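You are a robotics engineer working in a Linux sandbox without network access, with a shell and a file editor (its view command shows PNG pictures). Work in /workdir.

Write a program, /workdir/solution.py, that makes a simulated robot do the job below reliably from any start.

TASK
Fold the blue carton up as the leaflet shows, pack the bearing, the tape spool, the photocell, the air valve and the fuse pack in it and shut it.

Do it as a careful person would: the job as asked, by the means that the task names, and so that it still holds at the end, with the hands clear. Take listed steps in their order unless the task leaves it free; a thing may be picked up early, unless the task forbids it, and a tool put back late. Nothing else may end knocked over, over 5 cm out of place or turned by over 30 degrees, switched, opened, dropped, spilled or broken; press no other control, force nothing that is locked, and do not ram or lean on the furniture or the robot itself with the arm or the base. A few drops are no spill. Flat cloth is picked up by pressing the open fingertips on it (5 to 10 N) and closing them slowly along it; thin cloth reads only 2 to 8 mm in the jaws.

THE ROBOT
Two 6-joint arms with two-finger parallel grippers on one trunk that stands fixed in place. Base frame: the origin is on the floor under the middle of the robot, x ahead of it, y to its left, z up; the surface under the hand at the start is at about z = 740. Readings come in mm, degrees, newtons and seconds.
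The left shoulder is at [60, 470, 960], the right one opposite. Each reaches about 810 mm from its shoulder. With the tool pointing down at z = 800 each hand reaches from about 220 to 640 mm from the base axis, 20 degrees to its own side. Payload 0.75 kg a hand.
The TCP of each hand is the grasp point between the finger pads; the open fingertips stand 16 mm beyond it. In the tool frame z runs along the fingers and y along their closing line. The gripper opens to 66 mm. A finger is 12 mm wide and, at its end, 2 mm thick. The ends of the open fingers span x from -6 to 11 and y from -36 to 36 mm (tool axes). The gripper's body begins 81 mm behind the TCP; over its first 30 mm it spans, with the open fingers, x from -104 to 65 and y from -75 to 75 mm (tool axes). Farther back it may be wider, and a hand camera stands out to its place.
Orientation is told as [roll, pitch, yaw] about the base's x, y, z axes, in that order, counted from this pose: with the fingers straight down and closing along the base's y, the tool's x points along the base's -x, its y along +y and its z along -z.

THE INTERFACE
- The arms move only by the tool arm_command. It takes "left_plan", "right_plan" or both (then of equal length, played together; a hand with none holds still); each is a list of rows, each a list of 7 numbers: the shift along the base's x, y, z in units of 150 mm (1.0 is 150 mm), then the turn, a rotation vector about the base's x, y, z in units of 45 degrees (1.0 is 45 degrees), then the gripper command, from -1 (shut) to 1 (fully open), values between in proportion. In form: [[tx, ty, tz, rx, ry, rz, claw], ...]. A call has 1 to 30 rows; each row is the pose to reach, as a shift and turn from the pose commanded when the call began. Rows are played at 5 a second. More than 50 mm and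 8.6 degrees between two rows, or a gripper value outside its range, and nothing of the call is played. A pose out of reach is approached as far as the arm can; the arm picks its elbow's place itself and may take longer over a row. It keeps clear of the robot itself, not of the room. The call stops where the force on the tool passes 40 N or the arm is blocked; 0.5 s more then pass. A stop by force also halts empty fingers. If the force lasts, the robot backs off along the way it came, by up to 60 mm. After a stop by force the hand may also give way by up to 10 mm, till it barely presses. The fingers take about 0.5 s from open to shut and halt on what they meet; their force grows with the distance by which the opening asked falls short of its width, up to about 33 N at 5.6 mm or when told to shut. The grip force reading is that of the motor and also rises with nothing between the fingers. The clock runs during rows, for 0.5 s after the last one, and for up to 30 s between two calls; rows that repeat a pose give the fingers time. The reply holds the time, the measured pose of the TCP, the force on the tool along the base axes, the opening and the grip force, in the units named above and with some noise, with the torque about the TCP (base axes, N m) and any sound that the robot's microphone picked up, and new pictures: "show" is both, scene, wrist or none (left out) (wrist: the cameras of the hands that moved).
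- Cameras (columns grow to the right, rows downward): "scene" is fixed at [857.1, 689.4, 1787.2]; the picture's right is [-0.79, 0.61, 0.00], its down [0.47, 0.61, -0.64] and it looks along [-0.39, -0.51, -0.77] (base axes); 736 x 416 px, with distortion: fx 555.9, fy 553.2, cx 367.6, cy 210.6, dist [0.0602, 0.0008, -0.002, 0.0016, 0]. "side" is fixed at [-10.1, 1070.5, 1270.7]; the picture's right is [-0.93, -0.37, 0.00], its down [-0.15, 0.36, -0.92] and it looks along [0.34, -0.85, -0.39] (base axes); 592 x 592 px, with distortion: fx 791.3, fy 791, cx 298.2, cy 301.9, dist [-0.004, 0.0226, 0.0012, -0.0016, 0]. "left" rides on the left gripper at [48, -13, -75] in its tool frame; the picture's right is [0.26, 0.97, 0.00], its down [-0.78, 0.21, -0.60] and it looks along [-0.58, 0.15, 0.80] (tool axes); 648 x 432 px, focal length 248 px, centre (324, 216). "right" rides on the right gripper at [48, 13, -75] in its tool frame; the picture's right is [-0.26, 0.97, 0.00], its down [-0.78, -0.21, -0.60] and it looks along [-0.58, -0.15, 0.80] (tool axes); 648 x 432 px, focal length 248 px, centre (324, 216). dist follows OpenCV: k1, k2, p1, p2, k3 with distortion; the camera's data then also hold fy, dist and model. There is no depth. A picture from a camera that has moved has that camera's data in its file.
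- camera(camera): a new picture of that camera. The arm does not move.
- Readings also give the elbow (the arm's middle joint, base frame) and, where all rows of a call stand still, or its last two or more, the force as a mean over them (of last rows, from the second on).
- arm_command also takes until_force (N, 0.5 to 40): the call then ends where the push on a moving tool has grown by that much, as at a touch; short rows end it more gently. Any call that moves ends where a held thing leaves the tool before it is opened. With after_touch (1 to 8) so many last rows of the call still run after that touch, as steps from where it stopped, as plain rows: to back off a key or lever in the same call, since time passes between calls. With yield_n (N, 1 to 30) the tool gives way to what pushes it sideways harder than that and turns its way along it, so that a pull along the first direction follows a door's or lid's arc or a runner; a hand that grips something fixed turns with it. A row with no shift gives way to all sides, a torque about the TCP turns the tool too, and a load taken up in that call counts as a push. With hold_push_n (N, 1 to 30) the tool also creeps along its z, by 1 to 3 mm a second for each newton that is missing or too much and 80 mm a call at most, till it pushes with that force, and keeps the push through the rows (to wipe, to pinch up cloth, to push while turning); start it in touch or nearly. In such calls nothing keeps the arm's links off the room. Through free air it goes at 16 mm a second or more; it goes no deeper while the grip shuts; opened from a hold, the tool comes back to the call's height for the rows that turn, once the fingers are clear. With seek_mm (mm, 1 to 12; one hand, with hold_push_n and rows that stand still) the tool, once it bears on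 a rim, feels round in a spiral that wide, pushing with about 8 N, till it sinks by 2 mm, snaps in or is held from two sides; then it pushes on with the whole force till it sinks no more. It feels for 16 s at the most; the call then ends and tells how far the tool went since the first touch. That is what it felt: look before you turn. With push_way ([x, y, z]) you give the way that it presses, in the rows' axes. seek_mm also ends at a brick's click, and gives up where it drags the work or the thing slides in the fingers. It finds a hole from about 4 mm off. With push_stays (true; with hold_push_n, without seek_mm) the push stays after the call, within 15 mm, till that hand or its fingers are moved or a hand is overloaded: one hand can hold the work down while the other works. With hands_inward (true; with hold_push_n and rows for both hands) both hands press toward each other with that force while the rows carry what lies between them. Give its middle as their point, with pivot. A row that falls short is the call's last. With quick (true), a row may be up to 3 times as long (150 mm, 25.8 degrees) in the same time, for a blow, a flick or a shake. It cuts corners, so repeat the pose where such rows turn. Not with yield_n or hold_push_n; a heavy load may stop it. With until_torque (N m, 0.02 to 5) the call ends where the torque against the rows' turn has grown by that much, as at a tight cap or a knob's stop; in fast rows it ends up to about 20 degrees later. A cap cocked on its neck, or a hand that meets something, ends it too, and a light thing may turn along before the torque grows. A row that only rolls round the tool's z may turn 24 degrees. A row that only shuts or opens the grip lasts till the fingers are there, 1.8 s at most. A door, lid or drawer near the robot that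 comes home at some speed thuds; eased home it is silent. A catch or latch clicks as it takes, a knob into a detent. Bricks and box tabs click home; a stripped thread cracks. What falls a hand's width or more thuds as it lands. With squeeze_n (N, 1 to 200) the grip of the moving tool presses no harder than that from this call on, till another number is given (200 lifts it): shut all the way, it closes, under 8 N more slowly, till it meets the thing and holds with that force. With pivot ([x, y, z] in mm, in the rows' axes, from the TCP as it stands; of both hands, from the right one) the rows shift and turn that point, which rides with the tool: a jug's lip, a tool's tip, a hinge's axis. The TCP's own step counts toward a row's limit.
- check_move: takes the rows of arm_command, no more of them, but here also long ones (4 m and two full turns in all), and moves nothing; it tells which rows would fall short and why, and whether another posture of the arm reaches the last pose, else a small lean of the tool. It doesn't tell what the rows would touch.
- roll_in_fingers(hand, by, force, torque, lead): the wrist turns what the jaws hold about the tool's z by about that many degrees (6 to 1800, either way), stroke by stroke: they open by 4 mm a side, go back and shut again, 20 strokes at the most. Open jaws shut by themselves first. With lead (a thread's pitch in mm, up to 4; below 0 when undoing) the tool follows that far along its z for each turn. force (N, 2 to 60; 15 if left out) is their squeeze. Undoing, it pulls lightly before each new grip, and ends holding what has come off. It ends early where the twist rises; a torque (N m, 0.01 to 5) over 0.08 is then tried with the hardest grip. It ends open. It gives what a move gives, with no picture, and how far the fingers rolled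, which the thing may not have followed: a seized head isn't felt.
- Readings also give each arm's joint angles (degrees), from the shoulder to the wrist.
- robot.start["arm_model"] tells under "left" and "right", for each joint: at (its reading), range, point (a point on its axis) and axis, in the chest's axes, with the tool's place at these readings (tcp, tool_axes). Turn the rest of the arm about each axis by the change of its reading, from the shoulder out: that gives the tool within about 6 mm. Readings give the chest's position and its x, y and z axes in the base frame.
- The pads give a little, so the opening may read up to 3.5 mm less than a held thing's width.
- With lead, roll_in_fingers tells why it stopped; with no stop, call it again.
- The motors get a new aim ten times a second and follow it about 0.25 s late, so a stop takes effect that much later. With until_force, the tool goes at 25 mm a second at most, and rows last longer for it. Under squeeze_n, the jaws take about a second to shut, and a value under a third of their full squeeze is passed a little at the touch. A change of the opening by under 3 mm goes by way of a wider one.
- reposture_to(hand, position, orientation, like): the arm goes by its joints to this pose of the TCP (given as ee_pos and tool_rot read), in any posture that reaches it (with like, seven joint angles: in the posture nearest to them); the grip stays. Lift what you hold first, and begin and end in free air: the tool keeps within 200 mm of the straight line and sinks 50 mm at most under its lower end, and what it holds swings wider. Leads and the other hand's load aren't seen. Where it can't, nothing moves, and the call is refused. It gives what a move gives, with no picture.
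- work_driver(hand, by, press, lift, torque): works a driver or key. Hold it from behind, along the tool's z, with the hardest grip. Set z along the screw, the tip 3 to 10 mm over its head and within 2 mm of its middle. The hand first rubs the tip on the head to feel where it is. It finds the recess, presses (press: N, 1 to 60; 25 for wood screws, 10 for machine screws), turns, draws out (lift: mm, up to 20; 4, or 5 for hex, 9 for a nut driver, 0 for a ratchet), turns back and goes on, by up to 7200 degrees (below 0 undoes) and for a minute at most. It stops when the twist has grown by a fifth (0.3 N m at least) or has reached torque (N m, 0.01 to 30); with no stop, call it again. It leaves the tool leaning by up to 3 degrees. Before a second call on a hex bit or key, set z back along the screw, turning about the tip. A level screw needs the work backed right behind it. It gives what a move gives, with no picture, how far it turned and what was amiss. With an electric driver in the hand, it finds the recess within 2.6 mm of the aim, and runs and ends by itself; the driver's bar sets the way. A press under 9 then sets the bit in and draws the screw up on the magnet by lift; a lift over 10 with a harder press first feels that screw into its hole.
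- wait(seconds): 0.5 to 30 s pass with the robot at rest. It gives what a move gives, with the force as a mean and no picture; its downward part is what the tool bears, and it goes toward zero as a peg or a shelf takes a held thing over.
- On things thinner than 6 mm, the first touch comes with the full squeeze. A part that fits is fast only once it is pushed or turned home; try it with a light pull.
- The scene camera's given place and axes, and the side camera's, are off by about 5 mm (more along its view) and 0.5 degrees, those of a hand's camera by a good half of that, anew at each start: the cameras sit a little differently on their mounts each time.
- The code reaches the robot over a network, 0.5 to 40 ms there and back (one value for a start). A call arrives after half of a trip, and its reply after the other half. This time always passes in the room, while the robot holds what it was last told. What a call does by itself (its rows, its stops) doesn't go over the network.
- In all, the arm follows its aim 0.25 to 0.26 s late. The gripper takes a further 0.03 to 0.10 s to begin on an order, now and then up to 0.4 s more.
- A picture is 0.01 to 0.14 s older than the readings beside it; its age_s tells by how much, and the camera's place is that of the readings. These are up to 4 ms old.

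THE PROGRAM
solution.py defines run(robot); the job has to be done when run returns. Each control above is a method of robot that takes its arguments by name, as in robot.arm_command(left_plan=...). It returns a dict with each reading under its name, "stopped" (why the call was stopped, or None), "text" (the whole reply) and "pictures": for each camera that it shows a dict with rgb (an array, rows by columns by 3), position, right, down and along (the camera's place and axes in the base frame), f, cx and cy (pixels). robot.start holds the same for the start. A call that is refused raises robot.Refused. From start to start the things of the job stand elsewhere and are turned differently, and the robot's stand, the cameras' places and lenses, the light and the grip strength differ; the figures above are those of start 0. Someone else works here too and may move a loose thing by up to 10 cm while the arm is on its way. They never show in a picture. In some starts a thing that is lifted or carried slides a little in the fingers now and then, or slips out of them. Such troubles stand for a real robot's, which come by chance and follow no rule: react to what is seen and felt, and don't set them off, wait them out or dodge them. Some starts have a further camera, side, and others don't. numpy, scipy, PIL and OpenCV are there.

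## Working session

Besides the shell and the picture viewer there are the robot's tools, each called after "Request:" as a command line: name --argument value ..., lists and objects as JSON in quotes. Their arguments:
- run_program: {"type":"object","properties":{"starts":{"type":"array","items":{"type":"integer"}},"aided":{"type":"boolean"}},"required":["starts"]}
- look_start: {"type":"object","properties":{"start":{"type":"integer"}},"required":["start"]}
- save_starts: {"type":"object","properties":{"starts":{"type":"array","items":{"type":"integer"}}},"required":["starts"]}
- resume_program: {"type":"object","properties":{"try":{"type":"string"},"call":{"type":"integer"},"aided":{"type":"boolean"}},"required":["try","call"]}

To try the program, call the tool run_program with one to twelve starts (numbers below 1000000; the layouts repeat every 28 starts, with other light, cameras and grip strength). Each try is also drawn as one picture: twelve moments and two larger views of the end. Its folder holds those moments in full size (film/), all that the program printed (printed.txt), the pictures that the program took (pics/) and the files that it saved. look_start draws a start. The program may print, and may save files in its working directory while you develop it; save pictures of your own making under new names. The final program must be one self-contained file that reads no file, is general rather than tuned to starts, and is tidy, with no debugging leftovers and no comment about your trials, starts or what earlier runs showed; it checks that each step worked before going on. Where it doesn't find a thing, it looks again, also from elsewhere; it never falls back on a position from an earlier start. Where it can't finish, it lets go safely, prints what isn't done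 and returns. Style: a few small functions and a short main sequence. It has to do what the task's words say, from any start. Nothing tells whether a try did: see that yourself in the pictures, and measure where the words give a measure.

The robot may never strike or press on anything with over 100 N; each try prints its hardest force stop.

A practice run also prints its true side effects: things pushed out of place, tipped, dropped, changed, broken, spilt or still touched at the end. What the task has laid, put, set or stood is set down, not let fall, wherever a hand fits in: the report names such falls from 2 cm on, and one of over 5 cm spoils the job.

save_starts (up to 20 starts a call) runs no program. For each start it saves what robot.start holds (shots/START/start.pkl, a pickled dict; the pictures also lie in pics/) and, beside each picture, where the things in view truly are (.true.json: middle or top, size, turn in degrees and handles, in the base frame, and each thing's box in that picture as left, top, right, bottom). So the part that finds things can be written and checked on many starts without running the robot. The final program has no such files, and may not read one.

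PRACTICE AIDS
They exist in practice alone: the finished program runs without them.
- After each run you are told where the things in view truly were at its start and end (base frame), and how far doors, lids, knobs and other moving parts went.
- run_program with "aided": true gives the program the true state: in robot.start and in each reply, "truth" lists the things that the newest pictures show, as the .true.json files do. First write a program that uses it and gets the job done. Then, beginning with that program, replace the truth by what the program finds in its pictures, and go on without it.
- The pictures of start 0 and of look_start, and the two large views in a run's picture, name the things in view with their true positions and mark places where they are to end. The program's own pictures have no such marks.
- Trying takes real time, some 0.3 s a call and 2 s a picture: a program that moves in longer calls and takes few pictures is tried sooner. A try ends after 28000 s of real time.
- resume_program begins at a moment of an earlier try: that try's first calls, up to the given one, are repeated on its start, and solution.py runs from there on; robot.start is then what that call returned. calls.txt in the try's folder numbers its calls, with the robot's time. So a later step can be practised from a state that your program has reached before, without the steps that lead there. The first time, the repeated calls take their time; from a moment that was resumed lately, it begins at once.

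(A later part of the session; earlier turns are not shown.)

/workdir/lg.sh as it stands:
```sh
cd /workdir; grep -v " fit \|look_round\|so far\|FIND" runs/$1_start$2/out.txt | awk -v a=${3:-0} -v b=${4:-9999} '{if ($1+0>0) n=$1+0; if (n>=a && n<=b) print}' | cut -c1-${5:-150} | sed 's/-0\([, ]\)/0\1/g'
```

```bash
cd /workdir && sh lg.sh 104 170 176 228 170; grep FIND runs/104_start174/out.txt | head -60
```

```text
176 put l -54,-18,51 e 0,1,0 F -1,1,2 w53/32
177 lower l -53,-20,13 e 1,0,0 F -1,2,3 w53/32
178 carry_in l -54,-20,79 e 0,0,-2 F -2,3,-4 w64/0
179 pack r 1,331,130 e 1,1,0 F 6,3,1 w66/0
180 look_from_front l 0,-119,90 e 0,1,0 F -7,7,-2 w64/0 [407, 77, 741, -176, 0]
180 FIT l ok (257, 235) pose 407,75,184 err 0,-2,0 wob 0,0,0
180 STEP 12 pack the photocell 540.9
181 pack r 0,329,130 e 0,-1,0 F 8,3,0 w66/0
182 look_from_front l -1,-120,89 e -1,0,-1 F -7,5,-2 w64/0
182 FIT l ok (257, 230) pose 406,76,184 err -1,-1,0 wob 0,0,0
183 spot r 0,329,131 e 0,-1,1 F 5,3,0 w66/0 l -57,-216,70 e -1,0,0 F 0,1,2 w64/0
184 lower l -58,-216,11 e -1,0,0 F -2,1,3 w50/0
185 pick l -57,-217,2 e 1,-1,-2 F -2,1,6 w31/33
186 carry_in l 57,-22,74 e 0,1,-1 F 2,-1,1 w31/33
187 carry_in r -1,329,131 e -1,-1,1 F 3,1,1 w66/0
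187 FIT r ok (83, 76) pose 410,78,183 err 3,1,-1 wob 0,0,0
188 put l 58,-23,52 e 1,0,0 F 0,1,2 w31/33
189 lower l 57,-24,13 e 1,-1,-1 F 0,1,2 w31/33
190 carry_in l 55,-23,80 e -1,0,-1 F 0,2,-4 w66/0
191 pack r 0,330,131 e 0,0,1 F 5,2,0 w66/0
192 look_from_front l 0,-119,90 e 0,1,0 F -6,6,-3 w66/0 [405, 78, 741, -176, 0]
192 FIT l ok (262, 244) pose 405,76,184 err 0,-2,0 wob 0,0,0
193 spot r 1,330,130 e 1,0,0 F -7,-3,-2 w66/0 l 52,-26,71 e 0,-1,1 F -1,0,3 w66/0
194 spot l 51,-30,69 e 0,0,-1 F 1,-2,3 w66/0
195 lower l 51,-28,11 e 0,1,1 F 0,1,3 w50/0
196 pick l 52,-28,5 e 0,1,1 F -1,2,10 w31/33
197 carry_in l 58,-23,72 e 1,0,-3 F 2,-4,-1 w31/33
198 carry_in r 2,331,130 e 2,1,0 F -6,-2,-2 w66/0 [404, 78, 741, -176, 0] rs=90
198 FIT r ok (78, 74) pose 406,76,184 err 2,-2,0 wob 0,0,0
199 put l 59,-23,51 e 2,0,0 F 0,0,1 w31/33
200 lower l 56,-23,14 e 1,0,1 F -1,1,2 w31/33
201 carry_in l 54,-24,82 e -1,0,0 F -2,1,-5 w66/0
202 pack r -1,331,131 e -1,1,1 F -8,-4,-2 w66/0
203 look_from_front l -1,-120,88 e -1,0,-2 F -7,6,-3 w66/0 [402, 78, 741, -176, 0]
203 FIT l ok (261, 242) pose 402,77,184 err 0,-1,0 wob 0,0,-0
204 spot r -1,330,132 e -1,0,2 F 4,3,-2 w66/0 l 53,-22,69 e 0,1,0 F 0,1,3 w66/0 bw=29
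205 lower l 52,-24,11 e -1,1,1 F -1,0,3 w50/0
206 pick l 51,-25,5 e -2,1,2 F 3,-4,5 w31/33
207 carry_in l 58,-23,76 e 1,0,1 F 1,-2,1 w31/33
208 carry_in r -2,329,133 e -2,-1,3 F 1,1,0 w66/0 [402, 78, 741, -175, 0]
208 FIT r ok (92, 89) pose 405,78,184 err 3,0,-1 wob 0,0,0
209 put l 58,-23,51 e 1,0,0 F -1,1,3 w31/33
210 lower l 57,-23,13 e 1,0,0 F 0,1,3 w31/33
211 carry_in l 55,-23,82 e -1,0,1 F -2,3,-5 w66/0
Could not pack the photocell: the photocell is not in the carton
212 let_go l 54,-23,194 e 0,0,0 F -1,0,-4 w66/0
213 let_go r -1,342,200 e 0,-1,-2 F -1,0,-4 w66/0
222 pack r 0,330,129 e 0,0,-1 F -1,-1,3 w66/0
223 look_from_front l 0,-120,91 e 0,0,1 F 0,0,3 w66/0
223 FIT l ok (270, 240) pose 400,77,184 err -1,-1,-1 wob 0,0,0
223 STEP 13 pack the air valve 650.7
224 pack r 0,330,130 e 0,0,0 F 7,3,1 w66/0
225 look_from_front l 0,-120,90 e 0,0,0 F 5,-5,0 w66/0
225 FIT l ok (267, 242) pose 400,78,184 err -1,0,-1 wob 0,0,0
226 spot r 108,485,70 e 0,0,0 F -1,0,3 w66/0 l -1,-229,129 e -1,1,-1 F -7,4,-2 w66/0
227 lower r 113,487,12 e 1,1,1 F 4,1,3 w44/0
228 pick r 113,487,4 e 1,0,0 F 2,1,4 w25/34
8 FIND bearing True 0.86 437,430 err -8,4 yaw 0 z [740.0, 758.0] 0
8 FIND tape spool True 0.95 318,311 err -7,3 yaw -0 z [740.0, 758.0] 0
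8 FIND photocell True 0.62 310,441 err -1,1 yaw 2 z [740.0, 759.0] 0
8 FIND air valve False 0.43
8 FIND fuse pack True 0.77 456,-377 err -8,6 yaw -1 z [740.0, 759.0] 0
18 FIND bearing True 0.90 437,429 err -8,3 yaw 0 z [740.0, 758.0] 0
18 FIND tape spool True 0.96 318,311 err -7,3 yaw -0 z [740.0, 758.0] 0
18 FIND photocell True 0.69 310,441 err -1,1 yaw 2 z [740.0, 759.0] 0
18 FIND air valve False 0.44
18 FIND fuse pack True 0.83 457,-378 err -7,5 yaw -1 z [740.0, 759.0] 0
28 FIND bearing True 0.87 437,429 err -8,3 yaw 0 z [740.0, 758.0] 0
28 FIND tape spool True 0.96 317,311 err -8,3 yaw -0 z [740.0, 758.0] 0
28 FIND photocell True 0.69 310,441 err -1,1 yaw 2 z [740.0, 759.0] 0
28 FIND air valve True 0.49 443,451 err 35,950 yaw -19 z [740.0, 761.0] 0
28 FIND fuse pack True 0.80 456,-378 err -8,5 yaw -1 z [740.0, 759.0] 0
29 FIND fuse pack True 0.88 457,-380 err -7,3 yaw -1 z [740.0, 759.0] 0
34 FIND fuse pack True 0.87 480,-401 err -8,3 yaw 0 z [740.0, 759.0] 0
178 FIND bearing True 0.89 438,429 err -7,3 yaw 0 z [740.0, 758.0] 0
190 FIND tape spool True 0.95 317,310 err -8,2 yaw -0 z [740.0, 758.0] 0
202 FIND photocell True 0.90 309,444 err -2,4 yaw 0 z [740.0, 759.0] 0
214 FIND air valve False 0.20
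224 FIND air valve True 0.60 403,-493 err -5,6 yaw 1 z [740.0, 761.0] 0
224 FIND fuse pack True 0.75 482,-398 err -6,6 yaw 0 z [740.0, 759.0] 0
227 FIND air valve True 0.68 402,-495 err -6,4 yaw 1 z [740.0, 761.0] 0
240 FIND fuse pack True 0.88 481,-401 err -7,3 yaw 0 z [740.0, 759.0] 0
```

```bash
cd /workdir && cat src/f_main.py && cat dev/aided.py && cat mk.sh && cat tools/pv.py
```

```text
def attempt(job, name, step):
    """Try a step a few times. After a failure or a stop, let go and look at everything again."""
    for _ in range(TRIES):
        try:
            if job.lost:
                job.survey()
            step()
            return True
        except (Failed, job.robot.Refused) as why:
            print(f"Could not {name}: {why}")
            job.lost = True
        finally:
            if job.lost:
                job.let_go()
    return False


def run(robot):
    job = Job(robot)
    steps = job.steps()
    while steps and attempt(job, *steps[0]):
        steps.pop(0)
    print("Not done: " + ", ".join(name for name, _ in steps) if steps else "The carton is packed and shut.")

I = lambda v: ','.join(f'{x:.0f}' for x in v)
short = lambda n: ''.join(w[0] for w in n.split())
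def tname(n): return 'blue carton '+n.replace('wing','lid wing').replace('flap','lid flap')
class DevJob(Job):
    step = 0
    def peek(s): s.play(show='none' if s.robot.mock else 'wrist')
    def play(s, free=False, show='none', **o):
        if not s.robot.mock and sys._getframe(1).f_code.co_name in ('sweep', 'pinch_wall', 'tuck_flap'): show = 'wrist'
        return super().play(free, show, **o)
    def peek2(s): s.back.to(); s.peek()
    def true_angle(s, n):
        a, b = ('right', 'left') if s.front.side > 0 else ('left', 'right')
        return s.robot.T.get(tname(n.replace('near', a).replace('far', b)), {}).get('now', np.nan)
    def fit(s, view, moved):
        if s.robot.mock: return True
        ok = super().fit(view, moved); t = s.robot.T.get('blue carton')
        e = I(np.r_[s.pose[:2]-t['centre'][:2], wrap(s.pose[2]-t['yaw'])]) if t else ''
        print(s.robot.n, 'FIT' if moved else 'fit', view.arm.name[0], 'ok' if ok else 'BAD', s.stats[:2], 'pose', I(s.pose), 'err', e, 'wob', I(s.stats[2][:3]), *(f'{short(n)} {s.carton[n]:.0f}/{s.true_angle(n):.0f}' for r in s.watched for n in r))
        return ok
_find = Part.find
def mockup(job):
    g = run.__globals__; T = job.robot.T
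    class V:
        def __init__(s, r, arm=None): s.arm = arm
        def true(s): return s
        blue = np.zeros((9, 9), bool); rgb = np.ones((9, 9, 3))
        def project(s, p): return p[..., :2]
    def find(p, *a):
        if p.place is None: p.place, p.yaw = np.r_[T[p.name]['centre'][:2], TABLE], T[p.name]['yaw']
        elif (f := sys._getframe(1)).f_code.co_name == 'set_aside': p.place = np.r_[job.at(f.f_locals['p'])[:2], TABLE]
        return True
    def measure(s, views):
        for n in s.watched[0] if s.watched else ():
            if 'ear' not in n and n != 'back wall' and s.carton[n] < 14: s.carton[n] += 7 if len(s.watched[0]) < 3 else 3
    import geo; x, y, a = geo.flatpose(T); a = np.degrees(a)
    g.update(View=V, camera_shift=lambda *a: 0*Z, find_carton=lambda *k: np.array([x, y, (a+90) % 360-90])); Part.find = find; Tracker.measure = measure
    import itertools; cnt = itertools.count(0, 1000); g['sample'] = lambda *a: np.array(next(cnt))
    def boom(s, why): raise SystemExit('FAILED '+str([(f.name,f.lineno) for f in traceback.extract_stack() if 'solution' in f.filename][4:-1])+why)
    Failed.__init__ = boom
def logfind(job):
    def find(p, *a):
        ok = _find(p, *a); t = job.robot.T.get(p.name)
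        print(job.robot.n, 'FIND', p.name, ok, f'{p.score:.2f}', *((I(p.place[:2]), *(('err', I((p.place-t['centre'])[:2]), 'yaw', I([wrap(2*(p.yaw-t['yaw']))/2*(not p.round)]), 'z', t['foot_top_z'], t['tilt']) if t else ())) if ok else ()))
        return ok
    Part.find = find
def go(j, last=99, first=None):
    (mockup if j.robot.mock else logfind)(j)
    for j.step, (name, step) in list(enumerate(j.steps()))[j.step if first is None else first:last+1]:
        print(j.robot.n, 'STEP', j.step, name, j.robot.last['clock'])
        if not attempt(j, name, step): return print('GAVE UP')
    print('DONE')
cd /workdir; if [ -n "$2" ]; then python3 tools/st.py $2 $3 > dev/state.py; echo "RESUME = 1" >> dev/state.py; else echo "RESUME = 0" > dev/state.py; fi
cat src/*.py dev/aided.py dev/state.py dev/$1.py dev/harness.py > solution.py; python3 tools/mock.py ${S:-3} 2>&1 | grep -v '\^^\|^Trace' | tail -14 | cut -c1-170
import sys,glob,pickle,os,numpy as np,cv2
if os.path.exists('/workdir/tmp/m.png'): os.remove('/workdir/tmp/m.png')
d=sorted(glob.glob(f"/workdir/runs/{os.environ.get('R','')}*"))[-1];L={e['n']:e for e in pickle.load(open(d+'/log.pkl','rb'))}
cols,sc,crop=int(sys.argv[1]),float(sys.argv[2]),sys.argv[3];T=[]
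for a in sys.argv[4:]:
    n,*c=a.split(':');P=L[int(n)]['r']['pictures']
    for k in c or P:
        im=P[k]['rgb'][...,::-1]
        if crop!='-': x0,y0,x1,y1=map(int,crop.split(','));im=im[y0:y1,x0:x1]
        im=cv2.resize(im,None,fx=sc,fy=sc,interpolation=cv2.INTER_AREA if sc<1 else cv2.INTER_CUBIC);cv2.putText(im,f"{n} {k} {L[int(n)]['tag']}",(4,14),0,.45,(0,255,255));T.append(im)
h=max(t.shape[0] for t in T);w=max(t.shape[1] for t in T);M=np.zeros((h*-(-len(T)//cols),w*cols,3),np.uint8)
for i,t in enumerate(T): M[i//cols*h:,i%cols*w:][:t.shape[0],:t.shape[1]]=t
cv2.imwrite('/workdir/tmp/m.png',M)
```

```bash
cd /workdir && R=104_start170 python3 tools/pv.py 2 0.8 - 182 192 203 223
```

```text
(no output)
```

View /workdir/tmp/m.png

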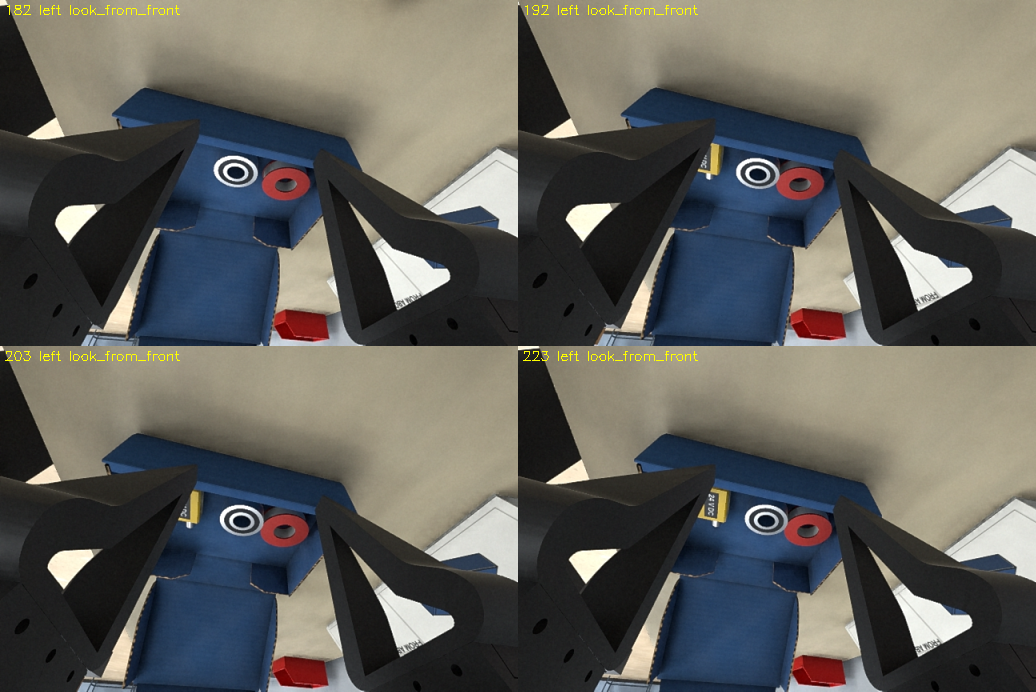

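```bash
cd /workdir && cat src/c_hands.py src/e_job.py
```

```text
class Hands(Tracker):
    """Basic moves, given in the carton's frame."""

    def at(self, p):
        return self.origin + p @ self.axes.T

    def local(self, p):
        return (p - self.origin) @ self.axes

    def tool(self, lean, facing):
        return tool_axes(self.axes @ lean, self.axes @ facing)

    def other(self, arm):
        return self.arms[arm is self.arms[0]]

    def inward(self, arm):
        return Y if arm is self.front else -Y

    def use(self, arm, R, out=0 * Z):
        """Work with the lower corner of the fingertip on the side toward out, or of both."""
        arm.point = TIP + X * np.clip(-40 * R[2, 0], -5.5, 5.5)
        arm.finger = np.sign(R[:, 1] @ self.axes @ out)

    def move(self, arm, p=None, push=None, **more):
        arm.to(None if p is None else self.at(p), push=None if push is None else self.axes @ push, **more)

    def shove(self, arm, p, push, **more):
        """Move with a push on the card, which the other hand, holding it, meets."""
        self.move(arm, p, push, **more)
        holder = self.other(arm)
        self.move(holder, push=push * [-0.6, -0.6, 0] + holder.push * Z, rows=max(1, len(arm.rows) - len(holder.rows)))

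    def rise(self, arm, height=80):
        if arm.push.any():
            arm.to(push=0 * Z)
        arm.by(Z * max(0, TABLE + height - arm.aim()[0][2]), step=25)

    def hover(self, arm, p, R, gap=OPEN, out=0 * Z, bow=1):
        """Fly to p, clear of the parts and the walls, and over the lid if that stands in between."""
        start, R0, top = self.local(arm.aim()[0]), arm.aim()[1], self.carton.top()
        height = np.clip(top[2] + 24, 45, 76)
        self.rise(arm, height)
        self.use(arm, R, out)
        if top[2] > 120 and (start - top)[1] * (p - top)[1] < 0:
            for end in (start, p):
                arm.fly(self.at(top + 60 * np.sign(end - top) * Y + 35 * Z), R, gap)
        bow = min(bow, np.linalg.norm((p - start)[:2]) / 150 + np.linalg.norm(turn_of(R @ R0.T)) / 90)
        arm.fly(self.at(p + Z * max(0, height - p[2])), R, gap, bow * (top[2] < 120) * (50 * arm.side * Y + 40 * Z))
        self.move(arm, p)

    def park(self, arm):
        inward = self.inward(arm)
        self.hover(arm, 50 * Y - 280 * inward + 130 * Z, self.tool(10 * inward, inward))

    def hold(self, arm, p, lean, facing, force=HOLD):
        """Press the card down with shut fingers."""
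        self.hover(arm, p + 45 * Z, self.tool(lean, facing), 0)
        self.play(free=True)
        self.move(arm, p + 12 * Z)
        self.move(arm, p + 4 * Z, rows=2)
        self.move(arm, push=-force * Z, rows=2)
        self.play()

    def touch(self, places):
        """Set fingertips down on the table, and return the heights at which they meet it."""
        for arm, p in places.items():
            self.move(arm, p, step=10)
            self.move(arm, push=-7 * Z, rows=2)
        self.play()
        return {arm: self.local(arm.tip())[2] for arm in places}

    def view(self, arm):
        return View(self.play(free=True, show="wrist"), arm)

    def look(self, *arms, moved=2, earlier=()):
        """Finish the moves queued, and measure the carton with these hands' cameras."""
        for arm in arms:
            if not arm.rows:
                arm.to()
        reply = self.play(free=True, show="wrist")
        views = [*earlier] + [View(reply, arm) for arm in arms]
        self.measure(views)
        if not any([self.fit(view, moved * (view is views[0])) for view in views]):
            raise Failed("the carton is not as it was expected")
        return views[0].true()

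    def look_from_front(self, moved=2):
        self.hover(self.front, -120 * Y + 90 * Z, self.tool(8 * Y, Y))
        return self.look(self.front, moved=moved)


def on_lid(wall, lid, along_lid, flap=0, along_flap=0):
    """A point on the outside of the lid or its flap, with the creases at these angles."""
    return (81.6 * Y + 1.5 * Z + 48.1 * arc(Y, Z, wall) + along_lid * arc(Y, Z, wall + lid)
            + along_flap * arc(Y, Z, wall + lid + flap) + 1.5 * arc(Y, Z, wall + lid + flap - 90))


def lid_tip(wall, lid):
    """Where a fingertip lies behind the end of the lid."""
    return on_lid(wall, lid, 154) + Z - 18 * arc(Y, Z, max(wall + lid, 48))


class Job(Packer):
    """The folding. Each step looks first and does what is still missing, so it can be repeated."""

    def slide(self, goal):
        """Cage the flat blank between the hands in opposite notches, and move it. The fingers shut to come free."""
        self.clear_room()
        pairs = [{self.front: np.array([100.0 * sign, -144, 0]), self.back: np.array([-116.0 * sign, 143, 0])}
                 for sign in (1, -1)]
        notches = min(pairs, key=lambda pair: max(arm.strain(self.at(p)) for arm, p in pair.items()))
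        for arm, p in notches.items():
            self.hover(arm, p + 80 * Z, arm.trailing(self.at(p)), bow=0)
        self.look(*self.arms, moved=4)
        starts = {arm: p * [1.15, 1.06, 0] + Z for arm, p in notches.items()}
        for arm, p in starts.items():
            self.move(arm, p + 19 * Z, R=arm.trailing(self.at(p)), gap=10, rows=4)
        for arm, height in self.touch(starts).items():
            notches[arm][2] = height
            arm.to(arm.tip() + Z, push=0 * Z, rows=2)
            self.move(arm, notches[arm], rows=4)
        for pose in np.linspace(self.pose, goal, int(abs(goal - self.pose) @ [1, 1, 3] / 12) + 3)[1:]:
            self.place(pose)
            for arm, p in notches.items():
                way = unit(p - self.local(arm.aim()[0]))
                self.move(arm, p, 2 * way - unit(p) - 3 * Z, R=arm.trailing(self.at(p)), step=12)
        self.play()
        for arm, p in notches.items():
            arm.to(arm.tip(), gap=0, push=0 * Z, rows=3)
            self.move(arm, p * [1.1, 1.04, 0] + 15 * Z, rows=3)
            self.move(arm, p + 80 * Z)
            arm.to(gap=OPEN, rows=2)
        self.look(*self.arms, moved=8)

    def pull(self, goal):
        """Move the carton by its near side, once that stands."""
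        arm, p = self.front, 97 * X - 20 * Y + 25 * Z
        self.park(self.back)
        self.play(free=True)
        self.hover(arm, p, self.tool(15 * Y, Y), 40)
        arm.to(gap=0, rows=3)
        self.play()
        self.place(goal)
        self.move(arm, p, R=self.tool(15 * Y, Y), step=12)
        arm.to(rows=2)
        arm.to(gap=OPEN, rows=3)
        self.rise(arm, 110)
        self.look(arm, moved=8)

    def centre(self, forward=0):
        """Bring the carton to where both hands reach it."""
        for _ in range(4):
            if np.linalg.norm((self.pose - self.work_pose(forward)) / [10, 16, 4.2]) < 1:
                return
            (self.slide if self.carton["near side"] < 60 else self.pull)(self.work_pose(forward))
        raise Failed("the carton does not come along")

    def engage(self, arm, edge, out, bite, misses):
        """Set a fingertip to bite on a cut edge or, with no bite, to get under it. Returns its place and its lag."""
        self.move(self.other(arm), push=-np.interp(bite, [16, 20, 23], [HOLD, 24, 26]) * Z)
        self.move(arm, edge + 6 * out + 20 * Z, gap=min(OPEN, 11 / abs(arm.aim()[1][2, 1])))
        height = self.touch({arm: edge + 6 * out})[arm]
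        if height < -0.5 and misses % 2:  # beyond the table's rim, which may keep the fingertip off the card
            height = 3.5
        edge = np.array([*edge[:2], height])
        if not bite:
            self.move(arm, edge + 6 * out + 2.5 * Z, 0 * Z, rows=2)
            return edge + 2.5 * Z, 0 * Z
        self.shove(arm, edge, -3 * Z - bite * out, rows=5)
        self.shove(arm, edge, -1.5 * Z - bite * out, rows=2)
        self.play()
        return edge, self.local(arm.tip()) - edge

    def sweep(self, arm, hinge, out, width, top, bite, misses=0):
        """Turn a panel up to the top angle with one fingertip, and let it back gently. After misses, bite harder."""
        bite = min(bite + 2.5 * misses, 23)
        (edge, slack), gap = self.engage(arm, hinge + width * out + Z, out, bite, misses), arm.gap

        def tip(angle):
            past = np.interp(angle, [50, 90], [0, 1])
            return (edge + slack * max(0, 1 - angle / 90) - width * out + 1.5 * past * arc(out, Z, angle - 90)
                    + (width - (4 * past if bite else 10)) * arc(out, Z, angle))
        for angle in [*range(0, 24, 3), *np.linspace(24, top, (top - 24) // 7 + 1)]:
            biting = np.interp(angle, [45, 85, 110], [bite, -2, 0])
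            self.shove(arm, tip(angle), 220 / width * min(1, angle / 13) * arc(Z, -out, min(angle, 155))
                       - biting * arc(out, Z, angle), gap=np.interp(angle, [50, 100], [gap, min(gap, 30)]))
        self.play()
        if top > 150:
            self.crease(arm, arc(Z, -out, 160), edge[2] + 13)
        self.move(arm, push=-biting / 2 * arc(out, Z, top))
        self.move(self.other(arm), push=-HOLD * Z)
        for angle in (0.8 * top, 0.65 * top, 0.5 * top):
            self.shove(arm, tip(angle), 0 * Z)
        self.move(arm, tip(0.5 * top) + 15 * out)

    def crease(self, arm, way, height):
        """Press a panel that is bent over harder and harder, until it is down at this height."""
        for force in range(12, 33, 4):
            if arm.force < 34 and self.local(arm.tip())[2] > height:
                self.move(arm, push=force * way, rows=2)
                self.play()

    def fold(self, hinge, out, width, R, top, wanted, bite):
        """Pry the panel watched up and bend it over, until it springs back no farther than to the angle wanted."""
        for tries in range(8):
            self.hover(self.back, hinge + (width - 50) * out + 90 * Z, R, out=out)
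            view = self.view(self.back)
            self.move(self.back, hinge + (width + 6) * out + 72 * Z)
            self.look(self.back, moved=3, earlier=[view])
            names = list(self.watched[0])
            angle = sum(self.carton[name] for name in names)
            if angle >= wanted:
                return
            if angle > 8:
                self.sweep(self.back, hinge, out, width, top, 0.8 * bite * (angle < 40))
            else:
                self.sweep(self.back, hinge, out, width, 45, bite, tries)
            self.carton[names[0]] = wanted if angle > 8 else 12
        raise Failed(f"the {names[0]} does not stay up")

    def side_tool(self, arm, out):
        return self.tool(-8 * out + (22 if out[0] > 0 else 40) * self.inward(arm), self.inward(arm))

    def hold_base(self, arm, p):
        """Press the base down at p, unless this hand does so already."""
        self.centre()
        if not arm.push.any() or np.linalg.norm(self.local(arm.tip()) - p) > 30:
            self.park(self.other(arm))
            self.play(free=True)
            self.hold(arm, p, 42 * Y + 8 * X if arm is self.front else -40 * Y, self.inward(arm))

    def fold_sides(self):
        for where, out in SIDES:
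            self.hold_base(self.front, 52 * Y - 45 * out)
            self.watched = [{where + " side": range(0, 109, 6)}, {where + " front ear": range(-60, 13, 6)},
                            {where + " back ear": range(-60, 13, 6)}]
            self.fold(96.5 * out + 54 * Y, out, 48.2, self.side_tool(self.back, out), top=152, wanted=76, bite=20)

    def fold_ear(self, arm, where, out):
        end, name = -self.inward(arm), f"{where} {'front' if arm is self.front else 'back'} ear"
        self.watched = [{where + " side": range(54, 103, 8), name: range(-60, 115, 6)}]

        def tip(angle):
            return 97 * out + 78.3 * end + 46 * arc(end, -out, angle) + 3 * arc(out, end, angle) + 11 * Z
        for _ in range(4):
            self.hover(arm, tip(0) - 30 * out + 65 * Z, self.side_tool(arm, out), out=out)
            self.look(arm)
            if self.carton[name] > 70:
                return
            start = max(self.carton[name] - 35, -70)
            self.move(arm, tip(start) + 60 * Z)
            self.move(arm, tip(start))
            for angle in np.linspace(start, 163, int((163 - start) / 10)):
                self.move(arm, tip(angle), 1.5 * arc(-out, -end, angle), gap=np.interp(angle, [90, 130], [OPEN, 20]))
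            self.play()
            for angle in np.linspace(163, 75, 6):
                self.move(arm, tip(angle), 0 * Z)
            self.carton[name] = 85
        raise Failed(f"the {name} does not stay in")

    def right_sides(self):
        """Push the sides upright, or their ears would stand in the way of the front wall's top."""
        arm, self.watched = self.front, [{where + " side": range(60, 97, 4)} for where, _ in SIDES]
        for force, least in ((2.5, 85), (4, 80), (5, 70)):
            for where, out in SIDES[::-1]:
                self.hover(arm, 135 * out - 30 * Y + 34 * Z, self.side_tool(arm, out), out=out)
                self.shove(arm, 97 * out - 30 * Y + 36 * Z, -force * out, step=10)
                self.play()
                self.shove(arm, 120 * out - 30 * Y + 40 * Z, 0 * Z)
                self.carton[where + " side"] = 90
            self.look_from_front()
            if min(self.carton["near side"], self.carton["far side"]) > least:
                return
        raise Failed("the sides do not stay upright")

    def fold_ears(self, end):
        arm = getattr(self, end)
        for where, out in SIDES[::-1]:
            self.hold_base(self.other(arm), 40 * Y if arm is self.front else 10 * Y - 10 * X)
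            self.fold_ear(arm, where, out)

    def wall_tool(self, lean):
        return self.tool(lean * Y - 4 * X, -X)

    def stroke(self, finger, *path):
        """Lead the inner or outer fingertip across the front wall by rows of y, z, lean, gap and push in y and z."""
        y, z, lean, gap = path[0]
        self.hover(self.front, np.array([-45, y, z]), self.wall_tool(lean), gap, finger)
        for y, z, lean, gap, *push in path[1:]:
            self.shove(self.front, [-45, y, z], np.r_[0, push], R=self.wall_tool(lean), gap=gap, step=12, rows=2)

    def raise_wall(self):
        self.stroke(-Y, (-198, 6, 40, 66), (-179, 7, 40, 66, 2, 0), (-172, 27, 40, 66, 2, 1), (-160, 51, 40, 66, 2, 1),
                    (-140, 70, 40, 66, 2, 1), (-112, 82, 35, 40, 3, 1), (-76, 82, 30, 40, 3, 0),
                    (-125, 78, 30, 66, 0, 0), (-195, 85, 30, 66, 0, 0))
        self.carton["front wall"] = 48

    def roll_wall(self):
        """The inner finger tips the wall over the ears while the outer one keeps it upright. It presses close to the
        upper crease, or the inner crease would take all the bending, and then strokes the wall down."""
        self.stroke(Y, (-170, 62, 36, 0), (-124, 78, 44, 40, 1, 0), (-88, 80, 48, 66, 3, 0), (-66, 77, 48, 66, 6, -2),
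                    (-48, 69, 46, 55, 5, -4), (-60, 61, 44, 33, 4, -5), (-65, 50, 42, 25, 4, -15), (-65, 50, 42, 25, 4, -15),
                    (-50, 54, 32, 40, 2, -4), (-44, 40, 20, 45, 0, -7), (-50, 26, 8, 37, -2, -6), (-57, 17, 0, 32, -3, -3),
                    (-58, 8, -10, 36, -3, 0))

    def pinch_wall(self):
        """Pinch the foot of the doubled wall, and rock the tabs into their slots. Tells whether the wall is held."""
        arm = self.front
        self.use(arm, arm.aim()[1])
        for lean in (-10, 0, -10, 0):
            self.move(arm, [-45, -78, 8], -2 * Y, R=self.wall_tool(lean), gap=0, rows=4)
        self.play()
        return 5 < arm.width < 16

    def press_wall(self):
        """One hand presses the tabs home from above, while the other eases its pinch."""
        front, back, p, lean = self.front, self.back, np.array([68, -71, 48]), -32 * X - 14 * Y
        self.hover(back, p + 45 * Z, self.tool(lean, -Y), 0)
        self.fit(self.view(back), 4)
        self.hold(back, p, lean, -Y)
        for force in (22, 26, 30):
            self.move(back, push=-force * Z, rows=3)
            front.to(gap=0, push=0 * Z, rows=3)
            front.to(gap=10, rows=12)
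            self.play()
            if self.clicks:
                break
        self.move(back, push=0 * Z)
        self.move(back, [85, -60, 80])
        self.move(back, [85, 60, 90], step=40)
        self.play()

    def note_wall_rolled(self):
        self.watched = []
        self.carton["front wall"] = self.carton["wall top"] = self.carton["inner wall"] = 90

    def fold_front(self):
        for tries in range(8):
            if self.clicks:
                self.note_wall_rolled()
                return self.look_from_front()
            self.hold_base(self.back, 40 * Y)
            self.watched = [{"front wall": [*range(0, 61, 3), 90], "wall top": [*range(0, 31, 5), 45, 85, 100, 175]}]
            self.carton["inner wall"] = 0
            self.hover(self.front, -200 * Y + 80 * Z, self.wall_tool(22), out=-Y)
            self.look(self.front, moved=3)
            if 2 * self.carton["front wall"] + self.carton["wall top"] < 12:
                self.sweep(self.front, -131 * Y, -Y, 51.7, 55, 17, tries)
                self.carton["wall top"] = 12
                continue
            self.right_sides()
            self.raise_wall()
            self.roll_wall()
            if self.pinch_wall():
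                self.note_wall_rolled()
                self.press_wall()
            self.front.to(gap=OPEN, push=0 * Z, rows=3)
        raise Failed("the tabs do not click home")

    def hold_lid(self):
        self.hold(self.front, 205 * Y, 44 * Y - 8 * X, Y)

    def hold_tray(self):
        self.park(self.back)
        self.play(free=True)
        self.hold(self.front, -10 * Y, 30 * Y + 6 * X, -X)
        self.watched = [{"lid": range(0, 25, 3), "back wall": range(0, 49, 4)}, {"flap": range(0, 91, 6)}]

    def fold_wings(self):
        self.park(self.back)
        self.hold_lid()
        for where, out in SIDES:
            self.watched = [{where + " wing": range(0, 121, 6)}]
            self.fold(92 * out + 254 * Y, out, 39.4, self.tool(-8 * out - 33 * Y, -Y), top=175, wanted=78, bite=18)

    def fold_flap(self):
        """The flap is too stiff to be pried up: tip the whole lid, and press it down again with a finger under the flap."""
        for _ in range(3):
            self.hold_tray()
            self.fold(129.7 * Y, Y, 192.7, self.tool(-45 * Y, -X), top=45, wanted=8, bite=8)
            if self.carton["flap"] > 45:
                return
            self.move(self.back, 335 * Y + 8 * Z, gap=0)
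            self.move(self.back, 305 * Y + 3 * Z)
            self.move(self.back, push=-4 * Y - 5 * Z, rows=2)
            self.play()
            self.hold_lid()
            self.move(self.back, push=0 * Z)
            self.sweep(self.back, 282.9 * Y, Y, 39.5, top=130, bite=0)
            self.carton["flap"] = 65
        raise Failed("the flap does not stay up")

    def slope(self):
        return self.carton["back wall"] + self.carton["lid"]

    def raise_back(self):
        """Get under the tipped lid, and stand the back wall up by it."""
        arm = self.back
        if not self.front.push.any():
            self.hold_tray()
        del self.watched[1:]
        for _ in range(4):
            self.park(arm)
            self.look(arm)
            slope = self.slope()
            if slope > 28:
                self.watched = []
                return
            self.hover(arm, 330 * Y + 75 * Z, self.tool(-45 * Y, -X), out=Y, bow=0)
            self.move(arm, lid_tip(0, slope) + 30 * Y, gap=0)
            for wall in np.linspace(0, 90, 14):
                push = 1.5 * arc(Z, -Y, wall + 25) - np.interp(wall, [10, 40], [5, 0]) * arc(Y, Z, wall + 15)
                self.shove(arm, lid_tip(wall, min(30, slope + wall)), push, rows=1 if wall else 3, step=30)
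            self.play()
            for wall in np.linspace(90, 20, 8):
                self.shove(arm, lid_tip(wall, 5 + wall / 4), 0 * Z, step=30)
            self.move(arm, 330 * Y + 75 * Z)
            self.carton["back wall"], self.carton["lid"] = 30, 13
        raise Failed("the back wall does not come up")

    def swing_lid(self):
        """Lift the lid over the tray. The hand ends astride the crease, one finger behind the wall and one on the lid."""
        arm = self.back
        self.hover(arm, 325 * Y + 90 * Z, self.tool(-42 * Y, -X), 0, -Y)
        self.move(arm, 20 * X + lid_tip(20, 10))
        for wall, lid in np.linspace((35, 14), (75, 45), 8):
            self.move(arm, 20 * X + lid_tip(wall, lid), arc(Z, -Y, wall + lid), step=30)
        for wall, lid, r in np.linspace((80, 52, 130), (87, 64, 55), 6):
            self.move(arm, 20 * X + on_lid(wall, lid, r), 150 / r * arc(Z, -Y, wall + lid), step=30)
        self.play()
        self.move(arm, 20 * X + on_lid(88, 66, 42), R=self.tool(-17 * Y, -X))
        self.move(arm, gap=OPEN, rows=5)
        self.move(arm, R=self.tool(-34 * Y, -X), rows=2)
        self.move(arm, 20 * X + on_lid(88, 66, 53))
        self.play()

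    def tuck_flap(self):
        """One hand bends the flap in, while the other lowers the lid until the flap is caught behind the front wall."""
        front, back = self.front, self.back
        self.move(front, push=0 * Z)
        self.move(front, -110 * Y + 85 * Z - 60 * X)
        self.carton["back wall"], self.carton["lid"] = 88, 72
        self.hover(front, on_lid(88, 70, LID, 60, 20) - 25 * Y, self.tool(45 * Y, -X), 0)
        self.move(back, 20 * X + on_lid(88, 72, 55), R=self.tool(-30 * Y, -X), rows=2)
        self.play()
        for flap in range(60, 111, 10):
            self.move(front, on_lid(88, 72, LID, flap, 20), (flap - 60) / 6 * arc(Y, Z, 250 + flap))
        self.play()
        for lid in range(74, 83, 2):
            self.move(front, on_lid(88, lid, LID, 182 - lid, 20))
            self.move(back, 20 * X + on_lid(88, lid, 55), (72 - lid) * Z, R=self.tool((lid - 102) * Y, -X))
        self.play()
        self.move(front, -95 * Y + 70 * Z, 0 * Z, rows=3)
        self.play()

    def press_lid(self):
        front, back = self.front, self.back
        self.move(back, 20 * X + on_lid(90, 91, 55), -10 * Z, R=self.tool(-15 * Y, -X), rows=4)
        self.play()
        if self.local(back.tip())[2] > 58:
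            raise Failed("the flap has not gone in")
        self.move(front, -95 * Y + 95 * Z)
        self.move(front, -55 * Y + 95 * Z)
        self.move(front, -55 * Y + 50 * Z, -8 * Z)
        self.play()
        self.rise(back, 120)
        self.play()
        self.carton["lid"], self.carton["flap"] = 93, 87

    def shut_lid(self):
        self.watched = [{"back wall": range(0, 91, 5), "lid": range(0, 96, 5)}]
        self.park(self.back)
        self.look_from_front()
        self.hold(self.front, -80 * Y + 48 * Z - 60 * X, 52 * Y - 5 * X, Y, 9)
        if self.slope() < 28:
            self.raise_back()
        self.swing_lid()
        self.tuck_flap()
        self.press_lid()
        self.park(self.back)
        self.park(self.front)
        self.look(self.front, moved=6)
        if self.slope() < 176:
            raise Failed("the lid has sprung open")

    def steps(self):
        return ([("clear room for the blank", self.clear_room), ("bring the blank within reach", self.centre),
                 ("fold the sides up", self.fold_sides)]
                + [(f"fold the {end} ears in", functools.partial(self.fold_ears, end)) for end in ("back", "front")]
                + [("fold the front wall over them", self.fold_front),
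                   ("pull the tray forward", lambda: self.centre(65)),
                   ("fold the lid's wings", self.fold_wings), ("fold the lid's flap", self.fold_flap),
                   ("fold the back wall up", self.raise_back)]
                + [(f"pack the {part.name}", functools.partial(self.pack, part)) for part in self.parts]
                + [("shut the lid", self.shut_lid)])
```

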